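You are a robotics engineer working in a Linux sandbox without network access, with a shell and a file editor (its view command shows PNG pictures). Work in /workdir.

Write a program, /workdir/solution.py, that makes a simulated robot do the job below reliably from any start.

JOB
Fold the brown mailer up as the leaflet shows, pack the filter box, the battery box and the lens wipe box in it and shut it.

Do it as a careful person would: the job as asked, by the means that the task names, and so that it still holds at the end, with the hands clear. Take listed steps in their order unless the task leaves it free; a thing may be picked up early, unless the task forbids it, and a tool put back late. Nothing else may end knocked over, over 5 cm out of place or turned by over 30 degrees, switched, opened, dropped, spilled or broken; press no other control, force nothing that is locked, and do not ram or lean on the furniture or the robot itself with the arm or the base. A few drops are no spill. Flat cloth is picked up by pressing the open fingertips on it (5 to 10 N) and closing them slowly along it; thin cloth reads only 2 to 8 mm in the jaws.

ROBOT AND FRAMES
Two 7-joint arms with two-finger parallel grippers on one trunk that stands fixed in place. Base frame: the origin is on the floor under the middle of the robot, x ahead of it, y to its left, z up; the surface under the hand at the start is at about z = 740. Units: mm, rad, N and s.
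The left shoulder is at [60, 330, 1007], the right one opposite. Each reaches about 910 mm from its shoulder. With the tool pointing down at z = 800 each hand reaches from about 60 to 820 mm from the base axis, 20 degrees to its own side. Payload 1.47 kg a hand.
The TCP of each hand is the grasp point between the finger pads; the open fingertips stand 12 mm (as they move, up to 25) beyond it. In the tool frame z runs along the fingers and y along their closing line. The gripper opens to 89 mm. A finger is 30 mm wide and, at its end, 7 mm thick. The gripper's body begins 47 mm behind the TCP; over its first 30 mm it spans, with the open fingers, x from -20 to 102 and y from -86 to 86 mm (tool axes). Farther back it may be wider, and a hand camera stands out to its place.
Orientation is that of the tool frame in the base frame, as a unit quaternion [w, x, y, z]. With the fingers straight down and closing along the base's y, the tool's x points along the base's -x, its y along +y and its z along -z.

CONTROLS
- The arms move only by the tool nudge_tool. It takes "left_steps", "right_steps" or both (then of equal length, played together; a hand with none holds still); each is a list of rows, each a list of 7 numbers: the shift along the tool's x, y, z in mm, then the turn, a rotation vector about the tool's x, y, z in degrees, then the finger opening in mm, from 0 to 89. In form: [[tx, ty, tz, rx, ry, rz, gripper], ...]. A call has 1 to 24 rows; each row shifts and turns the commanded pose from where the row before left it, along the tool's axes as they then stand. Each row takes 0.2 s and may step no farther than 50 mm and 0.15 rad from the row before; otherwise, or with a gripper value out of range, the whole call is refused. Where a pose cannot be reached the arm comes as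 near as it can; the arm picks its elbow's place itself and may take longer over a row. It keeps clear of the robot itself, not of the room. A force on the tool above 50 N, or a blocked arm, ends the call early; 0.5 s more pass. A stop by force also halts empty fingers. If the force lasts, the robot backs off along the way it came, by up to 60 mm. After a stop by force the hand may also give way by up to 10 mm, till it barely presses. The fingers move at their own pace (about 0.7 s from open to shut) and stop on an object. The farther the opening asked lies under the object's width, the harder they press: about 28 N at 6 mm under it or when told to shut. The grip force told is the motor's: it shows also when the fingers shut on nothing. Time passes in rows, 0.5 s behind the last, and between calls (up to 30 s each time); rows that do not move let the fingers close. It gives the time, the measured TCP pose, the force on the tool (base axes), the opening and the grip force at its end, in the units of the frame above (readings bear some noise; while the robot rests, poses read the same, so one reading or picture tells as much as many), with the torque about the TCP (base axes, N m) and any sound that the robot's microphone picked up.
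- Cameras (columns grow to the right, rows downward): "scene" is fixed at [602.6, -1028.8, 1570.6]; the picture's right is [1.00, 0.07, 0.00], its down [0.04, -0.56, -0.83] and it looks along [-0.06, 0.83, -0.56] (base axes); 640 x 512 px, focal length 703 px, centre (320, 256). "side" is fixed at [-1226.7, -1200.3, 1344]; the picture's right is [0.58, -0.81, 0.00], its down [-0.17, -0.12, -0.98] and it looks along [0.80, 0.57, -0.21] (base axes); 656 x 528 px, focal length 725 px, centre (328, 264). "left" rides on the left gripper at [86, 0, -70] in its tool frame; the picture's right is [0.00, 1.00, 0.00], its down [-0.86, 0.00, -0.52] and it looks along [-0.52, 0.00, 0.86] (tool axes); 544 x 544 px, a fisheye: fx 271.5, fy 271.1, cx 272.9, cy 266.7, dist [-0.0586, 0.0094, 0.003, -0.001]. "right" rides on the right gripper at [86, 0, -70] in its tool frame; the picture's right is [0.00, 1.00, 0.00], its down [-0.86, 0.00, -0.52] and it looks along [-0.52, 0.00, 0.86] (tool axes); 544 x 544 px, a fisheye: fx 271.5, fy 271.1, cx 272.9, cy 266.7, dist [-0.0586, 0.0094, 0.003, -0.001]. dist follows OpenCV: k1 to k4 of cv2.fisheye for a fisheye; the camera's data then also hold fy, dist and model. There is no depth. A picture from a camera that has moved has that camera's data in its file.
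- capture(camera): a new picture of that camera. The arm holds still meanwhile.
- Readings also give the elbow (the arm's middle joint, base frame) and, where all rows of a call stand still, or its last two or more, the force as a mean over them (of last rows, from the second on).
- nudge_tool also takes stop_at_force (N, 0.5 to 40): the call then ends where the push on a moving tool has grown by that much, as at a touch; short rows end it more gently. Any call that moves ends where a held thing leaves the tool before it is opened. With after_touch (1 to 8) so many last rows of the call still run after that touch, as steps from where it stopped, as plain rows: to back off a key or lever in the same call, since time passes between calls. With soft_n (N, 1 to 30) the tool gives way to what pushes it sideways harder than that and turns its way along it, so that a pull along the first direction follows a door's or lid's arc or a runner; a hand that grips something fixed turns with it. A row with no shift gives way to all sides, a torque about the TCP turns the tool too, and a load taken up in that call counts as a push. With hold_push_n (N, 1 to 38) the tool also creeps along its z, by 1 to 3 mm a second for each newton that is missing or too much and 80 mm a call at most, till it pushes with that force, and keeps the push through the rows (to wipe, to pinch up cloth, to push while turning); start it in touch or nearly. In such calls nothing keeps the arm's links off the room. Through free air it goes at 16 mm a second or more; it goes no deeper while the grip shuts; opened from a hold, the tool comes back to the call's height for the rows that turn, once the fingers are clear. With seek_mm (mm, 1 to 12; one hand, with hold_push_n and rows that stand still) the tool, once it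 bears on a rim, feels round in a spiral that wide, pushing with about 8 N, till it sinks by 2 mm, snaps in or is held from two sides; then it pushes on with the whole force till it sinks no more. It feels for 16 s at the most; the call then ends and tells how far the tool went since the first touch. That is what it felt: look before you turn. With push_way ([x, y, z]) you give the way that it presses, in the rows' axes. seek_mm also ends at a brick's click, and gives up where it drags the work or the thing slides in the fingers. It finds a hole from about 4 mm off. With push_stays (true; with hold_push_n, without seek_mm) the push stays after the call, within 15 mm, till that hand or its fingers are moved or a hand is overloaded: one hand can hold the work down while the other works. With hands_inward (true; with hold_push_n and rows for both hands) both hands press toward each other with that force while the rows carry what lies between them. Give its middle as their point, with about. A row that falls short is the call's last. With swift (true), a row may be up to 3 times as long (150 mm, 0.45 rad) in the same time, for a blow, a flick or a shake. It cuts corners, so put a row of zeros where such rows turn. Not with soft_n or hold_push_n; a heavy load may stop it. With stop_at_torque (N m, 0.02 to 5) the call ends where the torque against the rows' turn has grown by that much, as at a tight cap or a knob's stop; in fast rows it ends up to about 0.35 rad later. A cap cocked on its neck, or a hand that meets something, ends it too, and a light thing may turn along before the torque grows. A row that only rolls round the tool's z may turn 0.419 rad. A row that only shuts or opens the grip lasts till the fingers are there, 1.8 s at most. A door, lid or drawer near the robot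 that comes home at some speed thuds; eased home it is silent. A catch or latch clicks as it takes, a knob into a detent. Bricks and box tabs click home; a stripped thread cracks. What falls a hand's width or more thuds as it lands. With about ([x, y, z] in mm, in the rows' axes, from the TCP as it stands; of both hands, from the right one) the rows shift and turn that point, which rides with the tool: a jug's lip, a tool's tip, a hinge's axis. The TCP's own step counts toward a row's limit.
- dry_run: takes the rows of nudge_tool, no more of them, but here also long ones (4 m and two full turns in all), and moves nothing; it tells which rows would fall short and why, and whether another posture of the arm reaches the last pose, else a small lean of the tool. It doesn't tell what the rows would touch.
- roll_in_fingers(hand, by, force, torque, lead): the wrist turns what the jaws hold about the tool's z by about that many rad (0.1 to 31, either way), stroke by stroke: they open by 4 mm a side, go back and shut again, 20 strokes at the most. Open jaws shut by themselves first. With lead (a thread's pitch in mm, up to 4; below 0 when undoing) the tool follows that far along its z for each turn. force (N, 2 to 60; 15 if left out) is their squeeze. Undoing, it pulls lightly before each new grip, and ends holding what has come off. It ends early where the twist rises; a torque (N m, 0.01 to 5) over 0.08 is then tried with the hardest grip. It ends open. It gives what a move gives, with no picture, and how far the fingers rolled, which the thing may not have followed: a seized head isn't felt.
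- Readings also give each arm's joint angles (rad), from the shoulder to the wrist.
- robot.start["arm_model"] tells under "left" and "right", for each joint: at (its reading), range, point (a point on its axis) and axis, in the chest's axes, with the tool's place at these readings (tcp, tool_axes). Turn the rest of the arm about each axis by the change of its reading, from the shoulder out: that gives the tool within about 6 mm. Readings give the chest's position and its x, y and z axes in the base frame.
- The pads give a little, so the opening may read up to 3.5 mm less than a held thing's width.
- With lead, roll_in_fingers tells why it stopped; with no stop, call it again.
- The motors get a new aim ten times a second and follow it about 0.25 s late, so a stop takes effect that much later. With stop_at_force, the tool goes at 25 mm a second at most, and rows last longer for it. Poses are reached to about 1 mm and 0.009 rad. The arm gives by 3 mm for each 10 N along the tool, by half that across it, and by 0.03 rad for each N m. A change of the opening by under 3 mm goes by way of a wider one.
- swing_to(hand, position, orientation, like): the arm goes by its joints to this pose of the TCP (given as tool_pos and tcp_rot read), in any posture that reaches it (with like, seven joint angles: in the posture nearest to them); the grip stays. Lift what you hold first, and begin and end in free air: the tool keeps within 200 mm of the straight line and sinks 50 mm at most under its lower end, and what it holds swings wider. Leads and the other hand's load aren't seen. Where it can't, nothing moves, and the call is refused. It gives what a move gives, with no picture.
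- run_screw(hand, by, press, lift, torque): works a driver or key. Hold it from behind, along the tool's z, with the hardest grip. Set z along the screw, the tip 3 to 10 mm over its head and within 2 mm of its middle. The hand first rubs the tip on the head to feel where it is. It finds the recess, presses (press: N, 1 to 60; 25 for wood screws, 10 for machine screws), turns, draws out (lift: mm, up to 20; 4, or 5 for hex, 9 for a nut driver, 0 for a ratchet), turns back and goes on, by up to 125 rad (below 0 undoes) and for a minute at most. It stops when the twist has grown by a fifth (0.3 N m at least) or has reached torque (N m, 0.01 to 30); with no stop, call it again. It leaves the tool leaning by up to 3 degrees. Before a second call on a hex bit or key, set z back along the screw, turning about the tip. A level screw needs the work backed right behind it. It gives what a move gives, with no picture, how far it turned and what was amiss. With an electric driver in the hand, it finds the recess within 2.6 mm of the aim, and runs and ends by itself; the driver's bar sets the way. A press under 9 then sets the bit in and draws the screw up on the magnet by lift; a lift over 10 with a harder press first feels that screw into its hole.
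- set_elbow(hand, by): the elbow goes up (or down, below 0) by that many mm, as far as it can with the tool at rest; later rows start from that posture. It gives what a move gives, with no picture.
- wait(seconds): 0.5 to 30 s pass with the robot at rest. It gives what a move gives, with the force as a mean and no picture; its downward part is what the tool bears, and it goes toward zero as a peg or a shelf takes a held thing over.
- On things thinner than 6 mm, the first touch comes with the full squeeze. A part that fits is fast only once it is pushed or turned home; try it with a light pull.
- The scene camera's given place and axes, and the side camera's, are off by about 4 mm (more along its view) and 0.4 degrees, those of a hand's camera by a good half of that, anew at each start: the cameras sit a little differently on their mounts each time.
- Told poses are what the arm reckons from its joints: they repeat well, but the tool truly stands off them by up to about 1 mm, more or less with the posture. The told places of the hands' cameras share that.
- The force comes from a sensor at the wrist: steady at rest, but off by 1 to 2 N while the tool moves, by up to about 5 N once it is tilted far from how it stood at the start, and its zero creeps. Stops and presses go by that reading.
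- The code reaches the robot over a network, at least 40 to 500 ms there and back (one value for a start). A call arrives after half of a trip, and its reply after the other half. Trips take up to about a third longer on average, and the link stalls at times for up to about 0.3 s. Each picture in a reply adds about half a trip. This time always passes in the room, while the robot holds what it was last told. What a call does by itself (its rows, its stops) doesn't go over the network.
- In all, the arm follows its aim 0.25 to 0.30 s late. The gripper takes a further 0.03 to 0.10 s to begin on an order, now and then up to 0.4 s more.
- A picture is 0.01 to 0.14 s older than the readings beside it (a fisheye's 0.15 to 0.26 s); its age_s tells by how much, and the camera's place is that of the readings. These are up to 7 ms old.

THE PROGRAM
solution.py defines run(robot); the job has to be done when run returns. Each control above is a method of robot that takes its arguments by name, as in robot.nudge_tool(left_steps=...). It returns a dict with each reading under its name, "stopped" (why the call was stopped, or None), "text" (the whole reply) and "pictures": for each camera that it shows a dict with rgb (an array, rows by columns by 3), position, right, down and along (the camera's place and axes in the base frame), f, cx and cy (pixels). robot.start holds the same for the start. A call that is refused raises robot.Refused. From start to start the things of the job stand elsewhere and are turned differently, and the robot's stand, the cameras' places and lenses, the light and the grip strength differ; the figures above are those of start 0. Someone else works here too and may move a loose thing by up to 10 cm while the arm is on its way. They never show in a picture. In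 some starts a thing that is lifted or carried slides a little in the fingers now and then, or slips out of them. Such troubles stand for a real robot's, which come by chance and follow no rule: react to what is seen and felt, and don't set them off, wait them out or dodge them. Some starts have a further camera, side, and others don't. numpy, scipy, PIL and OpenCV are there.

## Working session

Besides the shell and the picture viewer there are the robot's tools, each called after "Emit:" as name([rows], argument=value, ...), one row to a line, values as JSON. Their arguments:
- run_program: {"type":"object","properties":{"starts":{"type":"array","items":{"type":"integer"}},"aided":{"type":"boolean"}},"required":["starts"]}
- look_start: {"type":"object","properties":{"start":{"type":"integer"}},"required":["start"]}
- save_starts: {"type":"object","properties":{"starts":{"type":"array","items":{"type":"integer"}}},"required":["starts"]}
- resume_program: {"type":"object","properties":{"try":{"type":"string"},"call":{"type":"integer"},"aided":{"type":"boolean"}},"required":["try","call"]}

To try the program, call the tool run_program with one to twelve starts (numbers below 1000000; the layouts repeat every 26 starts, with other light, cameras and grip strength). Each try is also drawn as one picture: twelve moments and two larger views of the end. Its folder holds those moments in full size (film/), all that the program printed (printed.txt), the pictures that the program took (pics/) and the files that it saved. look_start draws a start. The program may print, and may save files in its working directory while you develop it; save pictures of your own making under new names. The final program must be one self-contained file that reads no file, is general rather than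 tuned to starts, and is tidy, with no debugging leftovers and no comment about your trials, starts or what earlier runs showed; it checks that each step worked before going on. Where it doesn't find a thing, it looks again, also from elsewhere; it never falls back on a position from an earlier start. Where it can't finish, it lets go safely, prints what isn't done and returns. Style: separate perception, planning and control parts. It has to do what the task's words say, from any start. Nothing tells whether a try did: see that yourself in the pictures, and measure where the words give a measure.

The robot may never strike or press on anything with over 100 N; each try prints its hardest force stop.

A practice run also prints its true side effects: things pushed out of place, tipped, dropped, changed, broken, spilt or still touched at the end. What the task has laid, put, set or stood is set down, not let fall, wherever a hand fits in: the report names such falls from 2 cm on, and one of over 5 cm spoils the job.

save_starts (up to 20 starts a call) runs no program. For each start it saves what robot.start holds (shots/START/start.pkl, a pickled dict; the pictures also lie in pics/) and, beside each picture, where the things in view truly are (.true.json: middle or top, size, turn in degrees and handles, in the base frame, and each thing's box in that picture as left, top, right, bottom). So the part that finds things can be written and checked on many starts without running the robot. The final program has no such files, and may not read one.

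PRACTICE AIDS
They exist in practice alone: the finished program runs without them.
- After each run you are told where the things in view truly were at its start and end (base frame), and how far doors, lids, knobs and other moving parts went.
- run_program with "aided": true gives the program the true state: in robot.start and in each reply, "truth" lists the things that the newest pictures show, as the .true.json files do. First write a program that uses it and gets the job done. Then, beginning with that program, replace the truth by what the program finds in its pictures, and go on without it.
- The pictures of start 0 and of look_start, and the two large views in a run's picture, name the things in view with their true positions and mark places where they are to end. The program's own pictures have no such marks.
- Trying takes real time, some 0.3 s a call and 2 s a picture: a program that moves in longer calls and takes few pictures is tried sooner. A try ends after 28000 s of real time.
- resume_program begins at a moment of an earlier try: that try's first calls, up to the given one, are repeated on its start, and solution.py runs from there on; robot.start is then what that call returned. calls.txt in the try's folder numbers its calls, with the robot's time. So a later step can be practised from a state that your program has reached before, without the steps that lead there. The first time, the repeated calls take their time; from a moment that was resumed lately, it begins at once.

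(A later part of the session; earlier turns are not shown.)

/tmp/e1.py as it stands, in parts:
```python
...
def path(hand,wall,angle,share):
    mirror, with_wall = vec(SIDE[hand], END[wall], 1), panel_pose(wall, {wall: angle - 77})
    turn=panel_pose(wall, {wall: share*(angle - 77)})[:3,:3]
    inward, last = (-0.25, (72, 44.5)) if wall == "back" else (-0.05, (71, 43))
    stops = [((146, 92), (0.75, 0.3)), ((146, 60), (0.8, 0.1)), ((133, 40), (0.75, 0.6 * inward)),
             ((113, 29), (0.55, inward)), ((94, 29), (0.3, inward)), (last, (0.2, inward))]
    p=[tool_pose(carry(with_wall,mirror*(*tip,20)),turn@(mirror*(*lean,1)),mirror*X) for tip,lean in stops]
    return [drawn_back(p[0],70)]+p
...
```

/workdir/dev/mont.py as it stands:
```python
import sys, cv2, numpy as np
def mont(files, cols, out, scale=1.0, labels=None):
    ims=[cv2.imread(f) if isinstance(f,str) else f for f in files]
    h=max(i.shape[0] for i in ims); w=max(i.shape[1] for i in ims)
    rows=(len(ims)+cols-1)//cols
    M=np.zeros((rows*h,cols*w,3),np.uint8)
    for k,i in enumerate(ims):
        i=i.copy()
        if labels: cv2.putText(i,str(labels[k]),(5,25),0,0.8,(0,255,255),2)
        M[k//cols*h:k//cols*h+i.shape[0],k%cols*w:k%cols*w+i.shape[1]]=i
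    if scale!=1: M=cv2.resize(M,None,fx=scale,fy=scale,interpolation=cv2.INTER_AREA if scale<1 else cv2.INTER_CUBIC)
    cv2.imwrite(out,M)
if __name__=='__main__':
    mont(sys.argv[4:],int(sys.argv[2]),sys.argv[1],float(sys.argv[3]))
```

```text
truly, at the start (base frame, mm): brown mailer middle [528.0, 122.0, 741.0], turned -101.0 degrees; filter box middle [428.0, 377.0, 748.0], turned -148.0 degrees; brown mailer inside top [532.0, 122.0, 743.0], turned -101.0 degrees; battery box middle [534.0, -187.0, 751.0], turned -145.0 degrees; lens wipe box middle [751.0, -178.0, 749.0], turned 96.0 degrees; brown mailer right inner wall middle [489.0, -73.0, 741.0], turned to 0.0 degrees (shut 90.0, open 0.0); brown mailer left front ear middle [462.0, 260.0, 741.0], turned to -0.0 degrees (shut 90.0, open 0.0); brown mailer right wall top middle [496.0, -39.0, 741.0], turned to 0.0 degrees (shut 90.0, open 0.0); brown mailer front wall middle [437.0, 140.0, 741.0], turned to 0.0 degrees (shut 90.0, open 0.0); brown mailer left outer wall middle [553.0, 250.0, 741.0], turned to 0.0 degrees (shut 90.0, open 0.0); brown mailer left wall top middle [560.0, 284.0, 741.0], turned to 0.0 degrees (shut 90.0, open 0.0); brown mailer right outer wall middle [503.0, -5.0, 741.0], turned to 0.0 degrees (shut 90.0, open 0.0); brown mailer right front ear middle [414.0, 20.0, 741.0], turned to -0.0 degrees (shut 90.0, open 0.0); brown mailer left inner wall middle [567.0, 318.0, 741.0], turned to 0.0 degrees (shut 90.0, open 0.0); brown mailer right back ear middle [594.0, -15.0, 741.0], turned to 0.0 degrees (shut 90.0, open 0.0); brown mailer left back ear middle [642.0, 225.0, 741.0], turned to 0.0 degrees (shut 90.0, open 0.0)
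truly, at the end (base frame, mm): brown mailer middle [483.0, -31.0, 741.0], turned -87.0 degrees; filter box middle [469.0, -28.0, 751.0], turned 93.0 degrees; brown mailer inside top [487.0, -31.0, 743.0], turned -87.0 degrees; battery box middle [497.0, 28.0, 754.0], turned -87.0 degrees; lens wipe box middle [502.0, -84.0, 752.0], turned 93.0 degrees; brown mailer left wall top middle [478.0, 64.0, 805.0], turned to 90.4 degrees (shut 90.0, open 0.0); brown mailer right wall top middle [488.0, -126.0, 805.0], turned to 86.8 degrees (shut 90.0, open 0.0); brown mailer left front ear middle [444.0, 63.0, 772.0], turned to 89.5 degrees (shut 90.0, open 0.0); brown mailer left lid wing middle [479.0, 57.0, 781.0], turned to 87.9 degrees (shut 90.0, open 0.0); brown mailer right front ear middle [454.0, -127.0, 772.0], turned to 89.5 degrees (shut 90.0, open 0.0); brown mailer right lid wing middle [488.0, -118.0, 781.0], turned to 88.3 degrees (shut 90.0, open 0.0); brown mailer lid middle [484.0, -31.0, 805.0], turned to 89.6 degrees (shut 90.0, open 0.0); brown mailer left outer wall middle [478.0, 68.0, 773.0], turned to 89.6 degrees (shut 90.0, open 0.0); brown mailer left inner wall middle [478.0, 61.0, 773.0], turned to 90.0 degrees (shut 90.0, open 0.0); brown mailer right inner wall middle [488.0, -122.0, 774.0], turned to 93.3 degrees (shut 90.0, open 0.0); brown mailer right outer wall middle [488.0, -129.0, 773.0], turned to 89.6 degrees (shut 90.0, open 0.0)
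truly, parts that move: brown mailer right inner wall turns from 90 (shut) to 0 (open) degrees: 0 at the start, 0 to 140.4 on the way, 93.3 at the end; brown mailer left front ear turns from 90 (shut) to 0 (open) degrees: -0 at the start, -1.8 to 155 on the way, 89.5 at the end; brown mailer right wall top turns from 90 (shut) to 0 (open) degrees: 0 at the start, -2.6 to 90.8 on the way, 86.8 at the end; brown mailer front wall turns from 90 (shut) to 0 (open) degrees: 0 at the start, 0 to 135.9 on the way, 90.2 at the end; brown mailer left outer wall turns from 90 (shut) to 0 (open) degrees: 0 at the start, -0.6 to 90.5 on the way, 89.6 at the end; brown mailer left wall top turns from 90 (shut) to 0 (open) degrees: 0 at the start, -2.8 to 93.1 on the way, 90.4 at the end; brown mailer right outer wall turns from 90 (shut) to 0 (open) degrees: 0 at the start, 0 to 90.5 on the way, 89.6 at the end; brown mailer right front ear turns from 90 (shut) to 0 (open) degrees: -0 at the start, -1.2 to 154.3 on the way, 89.5 at the end
The mailer is folded, packed and shut.

start 233: the program ran to its end; ended at 1189 s after 457 calls; force stops 0; side effects: none; picture: runs/097_start233/film.png
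truly, at the start (base frame, mm): brown mailer middle [516.0, 67.0, 741.0], turned -93.0 degrees; filter box middle [427.0, 417.0, 748.0], turned 165.0 degrees; brown mailer inside top [520.0, 67.0, 743.0], turned -93.0 degrees; battery box middle [381.0, -202.0, 751.0], turned -41.0 degrees; lens wipe box middle [605.0, -268.0, 749.0], turned -57.0 degrees; brown mailer left front ear middle [431.0, 194.0, 741.0], turned to -0.0 degrees (shut 90.0, open 0.0); brown mailer right inner wall middle [506.0, -132.0, 741.0], turned to 0.0 degrees (shut 90.0, open 0.0); brown mailer right wall top middle [508.0, -97.0, 741.0], turned to 0.0 degrees (shut 90.0, open 0.0); brown mailer left outer wall middle [523.0, 197.0, 741.0], turned to 0.0 degrees (shut 90.0, open 0.0); brown mailer left wall top middle [525.0, 232.0, 741.0], turned to 0.0 degrees (shut 90.0, open 0.0); brown mailer right front ear middle [418.0, -50.0, 741.0], turned to -0.0 degrees (shut 90.0, open 0.0); brown mailer right outer wall middle [509.0, -62.0, 741.0], turned to 0.0 degrees (shut 90.0, open 0.0); brown mailer left inner wall middle [526.0, 266.0, 741.0], turned to 0.0 degrees (shut 90.0, open 0.0); brown mailer front wall middle [423.0, 72.0, 741.0], turned to 0.0 degrees (shut 90.0, open 0.0); brown mailer right back ear middle [601.0, -60.0, 741.0], turned to 0.0 degrees (shut 90.0, open 0.0); brown mailer left back ear middle [614.0, 185.0, 741.0], turned to 0.0 degrees (shut 90.0, open 0.0)
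truly, at the end (base frame, mm): brown mailer middle [500.0, -28.0, 741.0], turned -87.0 degrees; filter box middle [487.0, -23.0, 751.0], turned 94.0 degrees; brown mailer inside top [504.0, -27.0, 743.0], turned -87.0 degrees; battery box middle [514.0, 32.0, 754.0], turned -87.0 degrees; brown mailer left wall top middle [494.0, 67.0, 805.0], turned to 87.7 degrees (shut 90.0, open 0.0); brown mailer right wall top middle [505.0, -123.0, 805.0], turned to 85.3 degrees (shut 90.0, open 0.0); brown mailer left front ear middle [461.0, 66.0, 771.0], turned to 89.6 degrees (shut 90.0, open 0.0); brown mailer left lid wing middle [495.0, 60.0, 781.0], turned to 87.9 degrees (shut 90.0, open 0.0); brown mailer right front ear middle [471.0, -124.0, 771.0], turned to 89.6 degrees (shut 90.0, open 0.0); brown mailer right lid wing middle [505.0, -115.0, 781.0], turned to 88.0 degrees (shut 90.0, open 0.0); brown mailer lid middle [501.0, -27.0, 804.0], turned to 90.2 degrees (shut 90.0, open 0.0); brown mailer left outer wall middle [494.0, 71.0, 773.0], turned to 89.6 degrees (shut 90.0, open 0.0); brown mailer left inner wall middle [495.0, 64.0, 774.0], turned to 92.7 degrees (shut 90.0, open 0.0); brown mailer right inner wall middle [505.0, -119.0, 774.0], turned to 95.0 degrees (shut 90.0, open 0.0); brown mailer right outer wall middle [505.0, -126.0, 773.0], turned to 89.6 degrees (shut 90.0, open 0.0); brown mailer tuck flap middle [442.0, -31.0, 776.0], turned to 89.5 degrees (shut 90.0, open 0.0)
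truly, parts that move: brown mailer left front ear turns from 90 (shut) to 0 (open) degrees: -0 at the start, -1.9 to 158 on the way, 89.6 at the end; brown mailer right inner wall turns from 90 (shut) to 0 (open) degrees: 0 at the start, 0 to 139.9 on the way, 95 at the end; brown mailer right wall top turns from 90 (shut) to 0 (open) degrees: 0 at the start, -2.9 to 90 on the way, 85.3 at the end; brown mailer left outer wall turns from 90 (shut) to 0 (open) degrees: 0 at the start, -0.1 to 90.5 on the way, 89.6 at the end; brown mailer left wall top turns from 90 (shut) to 0 (open) degrees: 0 at the start, -2.6 to 90.4 on the way, 87.7 at the end; brown mailer right front ear turns from 90 (shut) to 0 (open) degrees: -0 at the start, -0.7 to 155.4 on the way, 89.6 at the end; brown mailer right outer wall turns from 90 (shut) to 0 (open) degrees: 0 at the start, -0.1 to 90.5 on the way, 89.6 at the end; brown mailer left inner wall turns from 90 (shut) to 0 (open) degrees: 0 at the start, 0 to 140.5 on the way, 92.7 at the end
The mailer is folded, packed and shut.

start 248: the program ran to its end; ended at 1152 s after 458 calls; force stops 0; side effects: none; picture: runs/097_start248/film.png
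truly, at the start (base frame, mm): brown mailer middle [557.0, 185.0, 741.0], turned -106.0 degrees; filter box middle [633.0, 482.0, 748.0], turned 34.0 degrees; brown mailer inside top [561.0, 184.0, 743.0], turned -106.0 degrees; battery box middle [505.0, -116.0, 751.0], turned 173.0 degrees; lens wipe box middle [640.0, -185.0, 749.0], turned 120.0 degrees; brown mailer right inner wall middle [503.0, -6.0, 741.0], turned to 0.0 degrees (shut 90.0, open 0.0); brown mailer right wall top middle [513.0, 27.0, 741.0], turned to 0.0 degrees (shut 90.0, open 0.0); brown mailer right outer wall middle [522.0, 60.0, 741.0], turned to 0.0 degrees (shut 90.0, open 0.0); brown mailer left front ear middle [502.0, 328.0, 741.0], turned to -0.0 degrees (shut 90.0, open 0.0); brown mailer right front ear middle [436.0, 93.0, 741.0], turned to -0.0 degrees (shut 90.0, open 0.0); brown mailer left inner wall middle [611.0, 377.0, 741.0], turned to 0.0 degrees (shut 90.0, open 0.0); brown mailer left wall top middle [602.0, 344.0, 741.0], turned to 0.0 degrees (shut 90.0, open 0.0); brown mailer left outer wall middle [593.0, 311.0, 741.0], turned to 0.0 degrees (shut 90.0, open 0.0); brown mailer right back ear middle [612.0, 43.0, 741.0], turned to 0.0 degrees (shut 90.0, open 0.0); brown mailer front wall middle [468.0, 211.0, 741.0], turned to 0.0 degrees (shut 90.0, open 0.0); brown mailer left back ear middle [679.0, 278.0, 741.0], turned to 0.0 degrees (shut 90.0, open 0.0)
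truly, at the end (base frame, mm): brown mailer middle [504.0, -30.0, 741.0], turned -87.0 degrees; filter box middle [485.0, -27.0, 751.0], turned -87.0 degrees; lens wipe box middle [520.0, -83.0, 752.0], turned 94.0 degrees; brown mailer left wall top middle [499.0, 65.0, 805.0], turned to 87.1 degrees (shut 90.0, open 0.0); brown mailer right wall top middle [509.0, -125.0, 805.0], turned to 87.5 degrees (shut 90.0, open 0.0); brown mailer left front ear middle [465.0, 63.0, 772.0], turned to 89.6 degrees (shut 90.0, open 0.0); brown mailer left lid wing middle [500.0, 57.0, 781.0], turned to 87.9 degrees (shut 90.0, open 0.0); brown mailer right front ear middle [475.0, -127.0, 772.0], turned to 89.6 degrees (shut 90.0, open 0.0); brown mailer right lid wing middle [509.0, -118.0, 781.0], turned to 88.5 degrees (shut 90.0, open 0.0); brown mailer lid middle [505.0, -30.0, 805.0], turned to 89.9 degrees (shut 90.0, open 0.0); brown mailer left outer wall middle [498.0, 68.0, 773.0], turned to 89.6 degrees (shut 90.0, open 0.0); brown mailer left inner wall middle [499.0, 61.0, 774.0], turned to 93.3 degrees (shut 90.0, open 0.0); brown mailer right outer wall middle [509.0, -129.0, 773.0], turned to 89.6 degrees (shut 90.0, open 0.0); brown mailer right inner wall middle [509.0, -122.0, 774.0], turned to 92.4 degrees (shut 90.0, open 0.0); brown mailer tuck flap middle [446.0, -33.0, 777.0], turned to 89.7 degrees (shut 90.0, open 0.0); brown mailer front wall middle [443.0, -34.0, 773.0], turned to 90.4 degrees (shut 90.0, open 0.0)
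truly, parts that move: brown mailer right inner wall turns from 90 (shut) to 0 (open) degrees: 0 at the start, 0 to 139.8 on the way, 92.4 at the end; brown mailer right wall top turns from 90 (shut) to 0 (open) degrees: 0 at the start, -2.8 to 91.6 on the way, 87.5 at the end; brown mailer right outer wall turns from 90 (shut) to 0 (open) degrees: 0 at the start, 0 to 90.5 on the way, 89.6 at the end; brown mailer left front ear turns from 90 (shut) to 0 (open) degrees: -0 at the start, -2.2 to 155 on the way, 89.6 at the end; brown mailer right front ear turns from 90 (shut) to 0 (open) degrees: -0 at the start, -1.1 to 156.2 on the way, 89.6 at the end; brown mailer left inner wall turns from 90 (shut) to 0 (open) degrees: 0 at the start, 0 to 140.2 on the way, 93.3 at the end; brown mailer left wall top turns from 90 (shut) to 0 (open) degrees: 0 at the start, -2.7 to 90.2 on the way, 87.1 at the end; brown mailer left outer wall turns from 90 (shut) to 0 (open) degrees: 0 at the start, -0.8 to 90.5 on the way, 89.6 at the end
The mailer is folded, packed and shut.

start 249: the program ran to its end; ended at 1187 s after 461 calls; force stops 0; side effects: none; picture: runs/097_start249/film.png
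truly, at the start (base frame, mm): brown mailer middle [560.0, 44.0, 741.0], turned -84.0 degrees; filter box middle [518.0, 348.0, 748.0], turned 78.0 degrees; brown mailer inside top [564.0, 44.0, 743.0], turned -84.0 degrees; battery box middle [749.0, -136.0, 751.0], turned 112.0 degrees; lens wipe box middle [714.0, -250.0, 749.0], turned 32.0 degrees; brown mailer left front ear middle [457.0, 156.0, 741.0], turned to -0.0 degrees (shut 90.0, open 0.0); brown mailer right front ear middle [482.0, -88.0, 741.0], turned to -0.0 degrees (shut 90.0, open 0.0); brown mailer left wall top middle [544.0, 208.0, 741.0], turned to 0.0 degrees (shut 90.0, open 0.0); brown mailer left inner wall middle [540.0, 242.0, 741.0], turned to 0.0 degrees (shut 90.0, open 0.0); brown mailer left outer wall middle [547.0, 173.0, 741.0], turned to 0.0 degrees (shut 90.0, open 0.0); brown mailer right inner wall middle [581.0, -155.0, 741.0], turned to 0.0 degrees (shut 90.0, open 0.0); brown mailer right wall top middle [577.0, -120.0, 741.0], turned to 0.0 degrees (shut 90.0, open 0.0); brown mailer front wall middle [468.0, 34.0, 741.0], turned to 0.0 degrees (shut 90.0, open 0.0); brown mailer right outer wall middle [574.0, -86.0, 741.0], turned to 0.0 degrees (shut 90.0, open 0.0); brown mailer left back ear middle [639.0, 175.0, 741.0], turned to 0.0 degrees (shut 90.0, open 0.0); brown mailer right back ear middle [664.0, -69.0, 741.0], turned to 0.0 degrees (shut 90.0, open 0.0)
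truly, at the end (base frame, mm): brown mailer middle [509.0, -24.0, 741.0], turned -85.0 degrees; filter box middle [492.0, -19.0, 751.0], turned 5.0 degrees; brown mailer inside top [513.0, -24.0, 743.0], turned -85.0 degrees; battery box middle [525.0, 37.0, 754.0], turned -86.0 degrees; brown mailer left wall top middle [502.0, 71.0, 804.0], turned to 91.4 degrees (shut 90.0, open 0.0); brown mailer right wall top middle [517.0, -119.0, 804.0], turned to 90.9 degrees (shut 90.0, open 0.0); brown mailer left front ear middle [468.0, 68.0, 772.0], turned to 89.5 degrees (shut 90.0, open 0.0); brown mailer left lid wing middle [504.0, 64.0, 780.0], turned to 87.9 degrees (shut 90.0, open 0.0); brown mailer right front ear middle [483.0, -121.0, 772.0], turned to 89.5 degrees (shut 90.0, open 0.0); brown mailer right lid wing middle [518.0, -111.0, 780.0], turned to 87.9 degrees (shut 90.0, open 0.0); brown mailer lid middle [512.0, -24.0, 804.0], turned to 91.8 degrees (shut 90.0, open 0.0); brown mailer left outer wall middle [501.0, 74.0, 773.0], turned to 89.6 degrees (shut 90.0, open 0.0); brown mailer left inner wall middle [502.0, 68.0, 773.0], turned to 89.0 degrees (shut 90.0, open 0.0); brown mailer right outer wall middle [517.0, -122.0, 773.0], turned to 89.6 degrees (shut 90.0, open 0.0); brown mailer right inner wall middle [516.0, -116.0, 773.0], turned to 89.5 degrees (shut 90.0, open 0.0); brown mailer tuck flap middle [452.0, -29.0, 775.0], turned to 87.6 degrees (shut 90.0, open 0.0)
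truly, parts that move: brown mailer left front ear turns from 90 (shut) to 0 (open) degrees: -0 at the start, -2.3 to 155 on the way, 89.5 at the end; brown mailer right front ear turns from 90 (shut) to 0 (open) degrees: -0 at the start, -0.5 to 155.2 on the way, 89.5 at the end; brown mailer left wall top turns from 90 (shut) to 0 (open) degrees: 0 at the start, -2.6 to 93.3 on the way, 91.4 at the end; brown mailer left inner wall turns from 90 (shut) to 0 (open) degrees: 0 at the start, 0 to 140.6 on the way, 89 at the end; brown mailer left outer wall turns from 90 (shut) to 0 (open) degrees: 0 at the start, 0 to 90.5 on the way, 89.6 at the end; brown mailer right inner wall turns from 90 (shut) to 0 (open) degrees: 0 at the start, 0 to 139.5 on the way, 89.5 at the end; brown mailer right wall top turns from 90 (shut) to 0 (open) degrees: 0 at the start, -2.8 to 94.1 on the way, 90.9 at the end; brown mailer front wall turns from 90 (shut) to 0 (open) degrees: 0 at the start, -0.1 to 136.2 on the way, 89.7 at the end
Trying again: a move was stopped: stopped in row 17 (right hand): the held thing left the tool; the commanded pose is now the measured one.
The mailer is folded, packed and shut.
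```

```bash
cd /workdir && cmp solution.py /tmp/sol_094.py && echo same && wc -l solution.py && python3 /tmp/mont.py 097 && ls -la /tmp/m_end.png /tmp/m_packed.png && cat /tmp/mont.py
```

```text
same
2050 solution.py
-rw-r--r-- 1 agent agent 1199074 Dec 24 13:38 /tmp/m_end.png
-rw-r--r-- 1 agent agent 2070688 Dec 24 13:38 /tmp/m_packed.png
import sys,glob,os
from PIL import Image,ImageDraw
run=sys.argv[1]
ds=sorted(glob.glob(f'runs/{run}_start*'))
for tag,idx in (('packed',-3),):
    W=Image.new('RGB',(4*400,3*400))
    for i,d in enumerate(ds):
        ps=sorted(glob.glob(d+'/pics/*_right.png'))
        p=ps[idx]
        im=Image.open(p).crop((110,60,430,380)).resize((400,400))
        ImageDraw.Draw(im).text((4,4),d[-3:]+' '+os.path.basename(p),fill=(255,255,0))
        W.paste(im,(400*(i%4),400*(i//4)))
    W.save(f'/tmp/m_{tag}.png')
W=Image.new('RGB',(4*400,3*320))
for i,d in enumerate(ds):
    p=sorted(glob.glob(d+'/film/*'))[-1]
    im=Image.open(p).resize((400,320))
    ImageDraw.Draw(im).text((4,4),d[-3:],fill=(255,255,0))
    W.paste(im,(400*(i%4),320*(i//4)))
W.save('/tmp/m_end.png')
```

View /tmp/m_end.png

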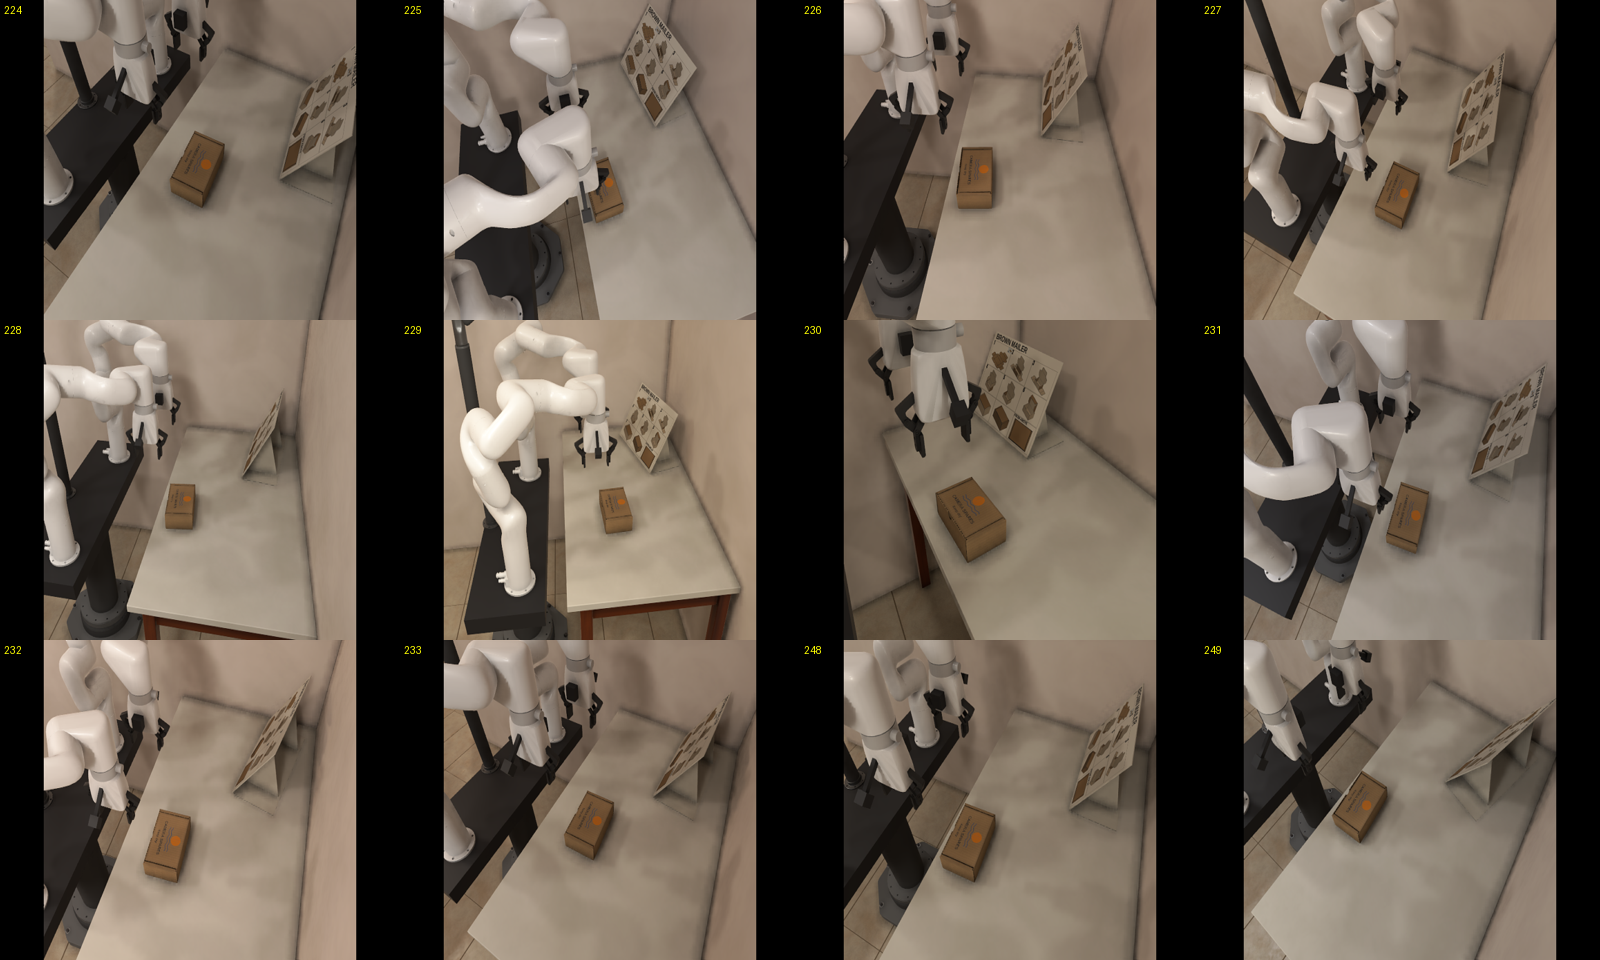

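View /tmp/m_packed.png

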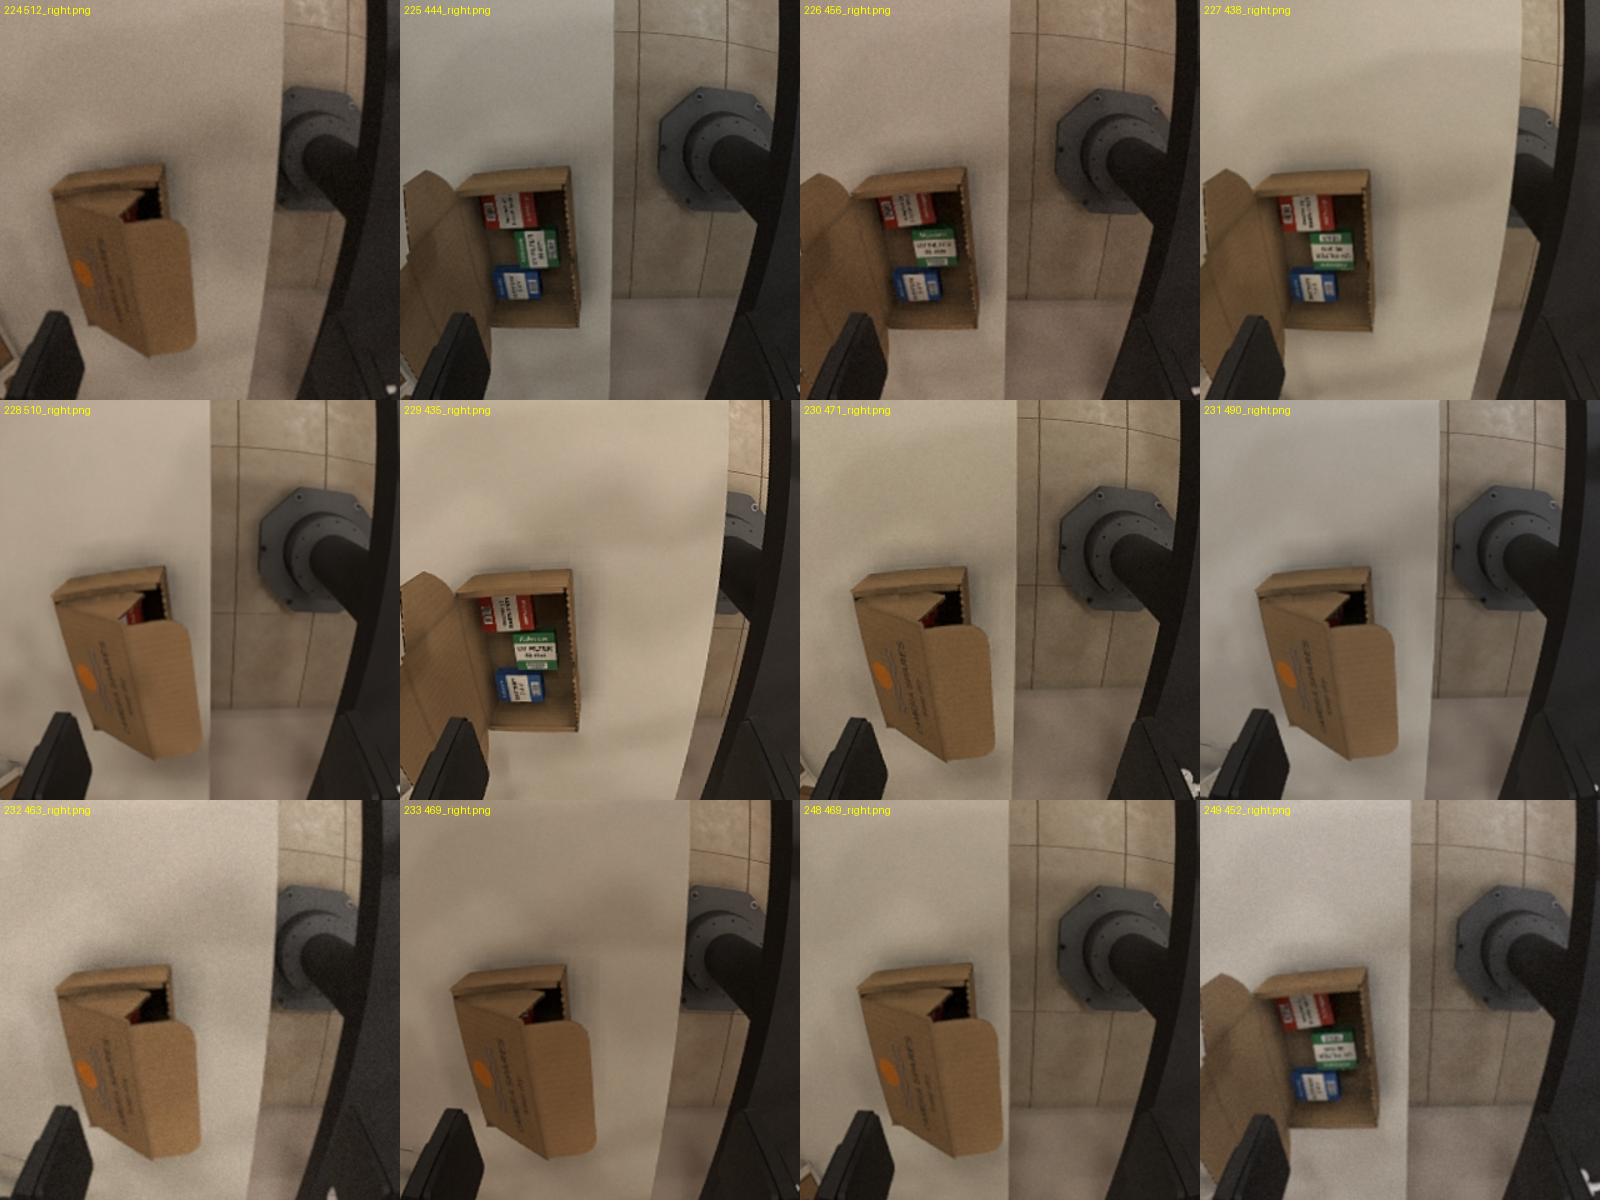

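```bash
cd /workdir && cat > /tmp/mont2.py <<'EOF'
import sys,glob,os
from PIL import Image,ImageDraw
run=sys.argv[1]; starts=sys.argv[2].split(','); idx=int(sys.argv[3])
W=Image.new('RGB',(4*400,400*((len(starts)+3)//4)))
for i,s in enumerate(starts):
    d=glob.glob(f'runs/{run}_start*{s}')[0]
    ps=sorted(glob.glob(d+'/pics/*_right.png'))
    p=ps[idx]
    im=Image.open(p).crop((110,60,430,380)).resize((400,400))
    ImageDraw.Draw(im).text((4,4),s+' '+os.path.basename(p),fill=(255,255,0))
    W.paste(im,(400*(i%4),400*(i//4)))
W.save('/tmp/m_packed2.png')
EOF
python3 /tmp/mont2.py 097 224,228,230,231,232,233,248 -4; for s in 226 231 249; do echo == $s; cat runs/097_start*$s/printed.txt | tail -20; done
```

```text
== 226
Trying again: a move was stopped: stopped in row 22 (right hand): the held thing left the tool; the commanded pose is now the measured one.
The mailer is folded, packed and shut.
== 231
Trying again: a move was stopped: stopped in row 11 (right hand): the held thing left the tool; the commanded pose is now the measured one.
The mailer is folded, packed and shut.
== 249
Trying again: a move was stopped: stopped in row 17 (right hand): the held thing left the tool; the commanded pose is now the measured one.
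The mailer is folded, packed and shut.
```

View /tmp/m_packed2.png

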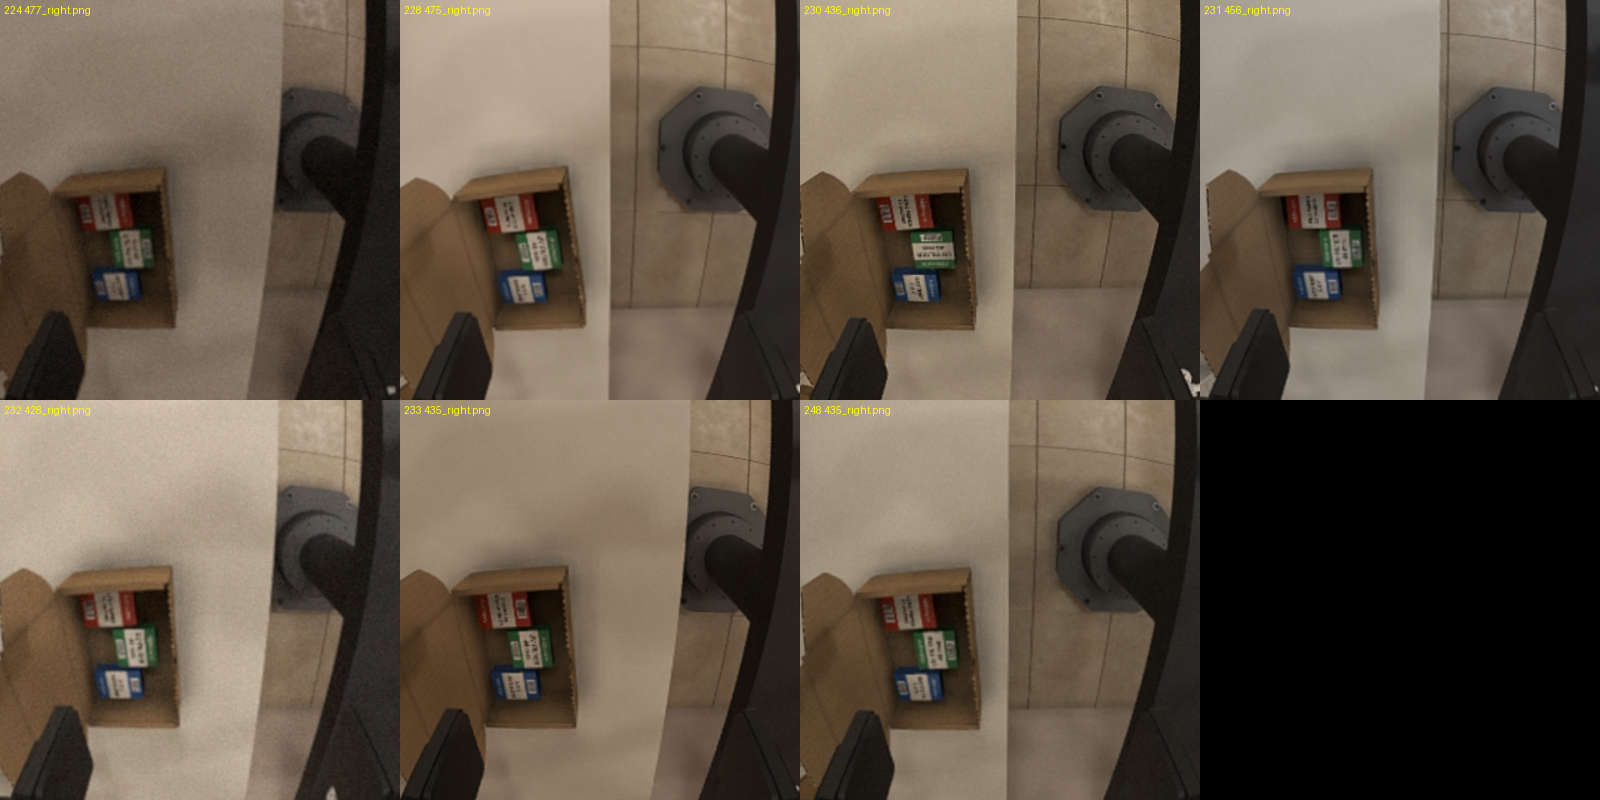

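Emit:
run_program(starts=[234,235,236,237,238,239,240,241,242,243,244,245], aided=false)

```text
start 234: the program ran to its end; ended at 1276 s after 506 calls; force stops 0; side effects: none; picture: runs/098_start234/film.png
truly, at the start (base frame, mm): brown mailer middle [542.0, 38.0, 741.0], turned 58.0 degrees; filter box middle [543.0, 368.0, 748.0], turned 162.0 degrees; brown mailer inside top [539.0, 40.0, 743.0], turned 58.0 degrees; battery box middle [497.0, -263.0, 751.0], turned 1.0 degrees; lens wipe box middle [636.0, -229.0, 749.0], turned 21.0 degrees; brown mailer right lid wing middle [445.0, 230.0, 741.0], turned to 0.0 degrees (shut 90.0, open 0.0); brown mailer right back ear middle [530.0, 190.0, 741.0], turned to 0.0 degrees (shut 90.0, open 0.0); brown mailer lid middle [386.0, 137.0, 741.0], turned to -0.0 degrees (shut 90.0, open 0.0); brown mailer back wall middle [463.0, 88.0, 741.0], turned to -0.0 degrees (shut 90.0, open 0.0); brown mailer right outer wall middle [612.0, 148.0, 741.0], turned to 0.0 degrees (shut 90.0, open 0.0); brown mailer right wall top middle [630.0, 177.0, 741.0], turned to 0.0 degrees (shut 90.0, open 0.0); brown mailer right inner wall middle [649.0, 206.0, 741.0], turned to 0.0 degrees (shut 90.0, open 0.0); brown mailer tuck flap middle [312.0, 184.0, 741.0], turned to -0.0 degrees (shut 90.0, open 0.0); brown mailer left inner wall middle [435.0, -130.0, 741.0], turned to 0.0 degrees (shut 90.0, open 0.0); brown mailer left wall top middle [454.0, -101.0, 741.0], turned to 0.0 degrees (shut 90.0, open 0.0); brown mailer left outer wall middle [472.0, -72.0, 741.0], turned to 0.0 degrees (shut 90.0, open 0.0)
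truly, at the end (base frame, mm): brown mailer middle [502.0, -26.0, 741.0], turned -87.0 degrees; filter box middle [484.0, -23.0, 751.0], turned 93.0 degrees; brown mailer inside top [506.0, -25.0, 743.0], turned -87.0 degrees; battery box middle [515.0, 33.0, 754.0], turned 92.0 degrees; lens wipe box middle [518.0, -77.0, 752.0], turned 93.0 degrees; brown mailer left wall top middle [497.0, 70.0, 805.0], turned to 86.8 degrees (shut 90.0, open 0.0); brown mailer right wall top middle [507.0, -121.0, 805.0], turned to 86.6 degrees (shut 90.0, open 0.0); brown mailer left front ear middle [464.0, 68.0, 771.0], turned to 89.6 degrees (shut 90.0, open 0.0); brown mailer left lid wing middle [499.0, 62.0, 781.0], turned to 88.0 degrees (shut 90.0, open 0.0); brown mailer right front ear middle [473.0, -122.0, 771.0], turned to 89.6 degrees (shut 90.0, open 0.0); brown mailer right lid wing middle [507.0, -113.0, 781.0], turned to 88.0 degrees (shut 90.0, open 0.0); brown mailer lid middle [504.0, -25.0, 805.0], turned to 90.2 degrees (shut 90.0, open 0.0); brown mailer left outer wall middle [497.0, 73.0, 773.0], turned to 89.6 degrees (shut 90.0, open 0.0); brown mailer left inner wall middle [498.0, 66.0, 774.0], turned to 93.6 degrees (shut 90.0, open 0.0); brown mailer right inner wall middle [507.0, -117.0, 774.0], turned to 93.7 degrees (shut 90.0, open 0.0); brown mailer right outer wall middle [507.0, -124.0, 773.0], turned to 89.6 degrees (shut 90.0, open 0.0)
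truly, parts that move: brown mailer right lid wing turns from 90 (shut) to 0 (open) degrees: 0 at the start, -3 to 88.9 on the way, 88 at the end; brown mailer right back ear turns from 90 (shut) to 0 (open) degrees: 0 at the start, -1.1 to 154.9 on the way, 89.5 at the end; brown mailer lid turns from 90 (shut) to 0 (open) degrees: -0 at the start, -1.2 to 95.3 on the way, 90.2 at the end; brown mailer back wall turns from 90 (shut) to 0 (open) degrees: -0 at the start, -0.1 to 136 on the way, 89.7 at the end; brown mailer right outer wall turns from 90 (shut) to 0 (open) degrees: 0 at the start, -0.1 to 90.5 on the way, 89.6 at the end; brown mailer right wall top turns from 90 (shut) to 0 (open) degrees: 0 at the start, -2.8 to 90.9 on the way, 86.6 at the end; brown mailer right inner wall turns from 90 (shut) to 0 (open) degrees: 0 at the start, 0 to 139.7 on the way, 93.7 at the end; brown mailer tuck flap turns from 90 (shut) to 0 (open) degrees: -0 at the start, -0 to 108.5 on the way, 89.4 at the end
The mailer is folded, packed and shut.

start 235: the program ran to its end; ended at 1086 s after 443 calls; force stops 0; side effects: none; picture: runs/098_start235/film.png
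truly, at the start (base frame, mm): brown mailer middle [494.0, 91.0, 741.0], turned -98.0 degrees; filter box middle [418.0, 334.0, 748.0], turned -179.0 degrees; brown mailer inside top [498.0, 91.0, 743.0], turned -98.0 degrees; battery box middle [653.0, -289.0, 751.0], turned 57.0 degrees; lens wipe box middle [495.0, -235.0, 749.0], turned -75.0 degrees; brown mailer right inner wall middle [467.0, -106.0, 741.0], turned to 0.0 degrees (shut 90.0, open 0.0); brown mailer left front ear middle [420.0, 225.0, 741.0], turned to -0.0 degrees (shut 90.0, open 0.0); brown mailer right wall top middle [472.0, -72.0, 741.0], turned to 0.0 degrees (shut 90.0, open 0.0); brown mailer left outer wall middle [512.0, 220.0, 741.0], turned to 0.0 degrees (shut 90.0, open 0.0); brown mailer left wall top middle [516.0, 254.0, 741.0], turned to 0.0 degrees (shut 90.0, open 0.0); brown mailer left inner wall middle [521.0, 288.0, 741.0], turned to 0.0 degrees (shut 90.0, open 0.0); brown mailer right outer wall middle [476.0, -38.0, 741.0], turned to 0.0 degrees (shut 90.0, open 0.0); brown mailer right back ear middle [568.0, -43.0, 741.0], turned to 0.0 degrees (shut 90.0, open 0.0); brown mailer front wall middle [402.0, 104.0, 741.0], turned to 0.0 degrees (shut 90.0, open 0.0); brown mailer left back ear middle [602.0, 200.0, 741.0], turned to 0.0 degrees (shut 90.0, open 0.0); brown mailer right front ear middle [387.0, -18.0, 741.0], turned to -0.0 degrees (shut 90.0, open 0.0)
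truly, at the end (base frame, mm): brown mailer middle [498.0, -31.0, 741.0], turned -84.0 degrees; filter box middle [482.0, -28.0, 751.0], turned 6.0 degrees; brown mailer inside top [502.0, -30.0, 743.0], turned -84.0 degrees; lens wipe box middle [519.0, -85.0, 752.0], turned 100.0 degrees; brown mailer left wall top middle [488.0, 64.0, 805.0], turned to 89.3 degrees (shut 90.0, open 0.0); brown mailer right wall top middle [508.0, -125.0, 805.0], turned to 89.1 degrees (shut 90.0, open 0.0); brown mailer left front ear middle [454.0, 60.0, 772.0], turned to 89.5 degrees (shut 90.0, open 0.0); brown mailer left lid wing middle [490.0, 57.0, 781.0], turned to 88.2 degrees (shut 90.0, open 0.0); brown mailer right front ear middle [474.0, -129.0, 772.0], turned to 89.5 degrees (shut 90.0, open 0.0); brown mailer lid middle [500.0, -31.0, 804.0], turned to 90.6 degrees (shut 90.0, open 0.0); brown mailer right lid wing middle [508.0, -118.0, 781.0], turned to 88.9 degrees (shut 90.0, open 0.0); brown mailer left outer wall middle [488.0, 67.0, 773.0], turned to 89.6 degrees (shut 90.0, open 0.0); brown mailer left inner wall middle [489.0, 61.0, 774.0], turned to 90.8 degrees (shut 90.0, open 0.0); brown mailer right outer wall middle [508.0, -129.0, 773.0], turned to 89.6 degrees (shut 90.0, open 0.0); brown mailer right inner wall middle [507.0, -122.0, 774.0], turned to 90.4 degrees (shut 90.0, open 0.0); brown mailer tuck flap middle [440.0, -37.0, 776.0], turned to 88.8 degrees (shut 90.0, open 0.0)
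truly, parts that move: brown mailer right inner wall turns from 90 (shut) to 0 (open) degrees: 0 at the start, 0 to 140.1 on the way, 90.4 at the end; brown mailer left front ear turns from 90 (shut) to 0 (open) degrees: -0 at the start, -1.9 to 157 on the way, 89.5 at the end; brown mailer right wall top turns from 90 (shut) to 0 (open) degrees: 0 at the start, -2.9 to 91.7 on the way, 89.1 at the end; brown mailer left outer wall turns from 90 (shut) to 0 (open) degrees: 0 at the start, 0 to 90.5 on the way, 89.6 at the end; brown mailer left wall top turns from 90 (shut) to 0 (open) degrees: 0 at the start, -2.6 to 90.9 on the way, 89.3 at the end; brown mailer left inner wall turns from 90 (shut) to 0 (open) degrees: 0 at the start, 0 to 140.4 on the way, 90.8 at the end; brown mailer right outer wall turns from 90 (shut) to 0 (open) degrees: 0 at the start, -0.1 to 90.5 on the way, 89.6 at the end; brown mailer right back ear turns from 90 (shut) to 0 (open) degrees: 0 at the start, -0.6 to 154.9 on the way, 89.6 at the end
The mailer is folded, packed and shut.

start 236: the program ran to its end; ended at 1244 s after 487 calls; force stops 0; side effects: none; picture: runs/098_start236/film.png
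truly, at the start (base frame, mm): brown mailer middle [610.0, -15.0, 741.0], turned 24.0 degrees; filter box middle [514.0, 443.0, 748.0], turned 95.0 degrees; brown mailer inside top [608.0, -12.0, 743.0], turned 24.0 degrees; battery box middle [435.0, -276.0, 751.0], turned -68.0 degrees; lens wipe box middle [650.0, -242.0, 749.0], turned -13.0 degrees; brown mailer left inner wall middle [427.0, -95.0, 741.0], turned to 0.0 degrees (shut 90.0, open 0.0); brown mailer left wall top middle [459.0, -81.0, 741.0], turned to 0.0 degrees (shut 90.0, open 0.0); brown mailer left front ear middle [535.0, -148.0, 741.0], turned to -0.0 degrees (shut 90.0, open 0.0); brown mailer left outer wall middle [491.0, -67.0, 741.0], turned to 0.0 degrees (shut 90.0, open 0.0); brown mailer left lid wing middle [434.0, 110.0, 741.0], turned to 0.0 degrees (shut 90.0, open 0.0); brown mailer lid middle [536.0, 154.0, 741.0], turned to -0.0 degrees (shut 90.0, open 0.0); brown mailer tuck flap middle [501.0, 234.0, 741.0], turned to -0.0 degrees (shut 90.0, open 0.0); brown mailer left back ear middle [461.0, 20.0, 741.0], turned to 0.0 degrees (shut 90.0, open 0.0); brown mailer back wall middle [573.0, 70.0, 741.0], turned to -0.0 degrees (shut 90.0, open 0.0); brown mailer front wall middle [647.0, -100.0, 741.0], turned to 0.0 degrees (shut 90.0, open 0.0); brown mailer right lid wing middle [637.0, 199.0, 741.0], turned to 0.0 degrees (shut 90.0, open 0.0)
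truly, at the end (base frame, mm): brown mailer middle [505.0, -37.0, 741.0], turned -83.0 degrees; filter box middle [485.0, -39.0, 751.0], turned 7.0 degrees; brown mailer inside top [509.0, -37.0, 743.0], turned -83.0 degrees; battery box middle [510.0, 21.0, 754.0], turned 97.0 degrees; lens wipe box middle [524.0, -91.0, 752.0], turned 98.0 degrees; brown mailer left wall top middle [493.0, 57.0, 805.0], turned to 87.3 degrees (shut 90.0, open 0.0); brown mailer right wall top middle [517.0, -132.0, 805.0], turned to 88.1 degrees (shut 90.0, open 0.0); brown mailer left lid wing middle [494.0, 50.0, 782.0], turned to 87.9 degrees (shut 90.0, open 0.0); brown mailer left front ear middle [460.0, 53.0, 772.0], turned to 89.6 degrees (shut 90.0, open 0.0); brown mailer right front ear middle [483.0, -136.0, 772.0], turned to 89.5 degrees (shut 90.0, open 0.0); brown mailer lid middle [506.0, -37.0, 805.0], turned to 89.5 degrees (shut 90.0, open 0.0); brown mailer left outer wall middle [493.0, 60.0, 773.0], turned to 89.6 degrees (shut 90.0, open 0.0); brown mailer left inner wall middle [494.0, 54.0, 774.0], turned to 93.1 degrees (shut 90.0, open 0.0); brown mailer right lid wing middle [516.0, -124.0, 782.0], turned to 88.4 degrees (shut 90.0, open 0.0); brown mailer right inner wall middle [516.0, -128.0, 774.0], turned to 91.8 degrees (shut 90.0, open 0.0); brown mailer tuck flap middle [447.0, -45.0, 777.0], turned to 90.2 degrees (shut 90.0, open 0.0)
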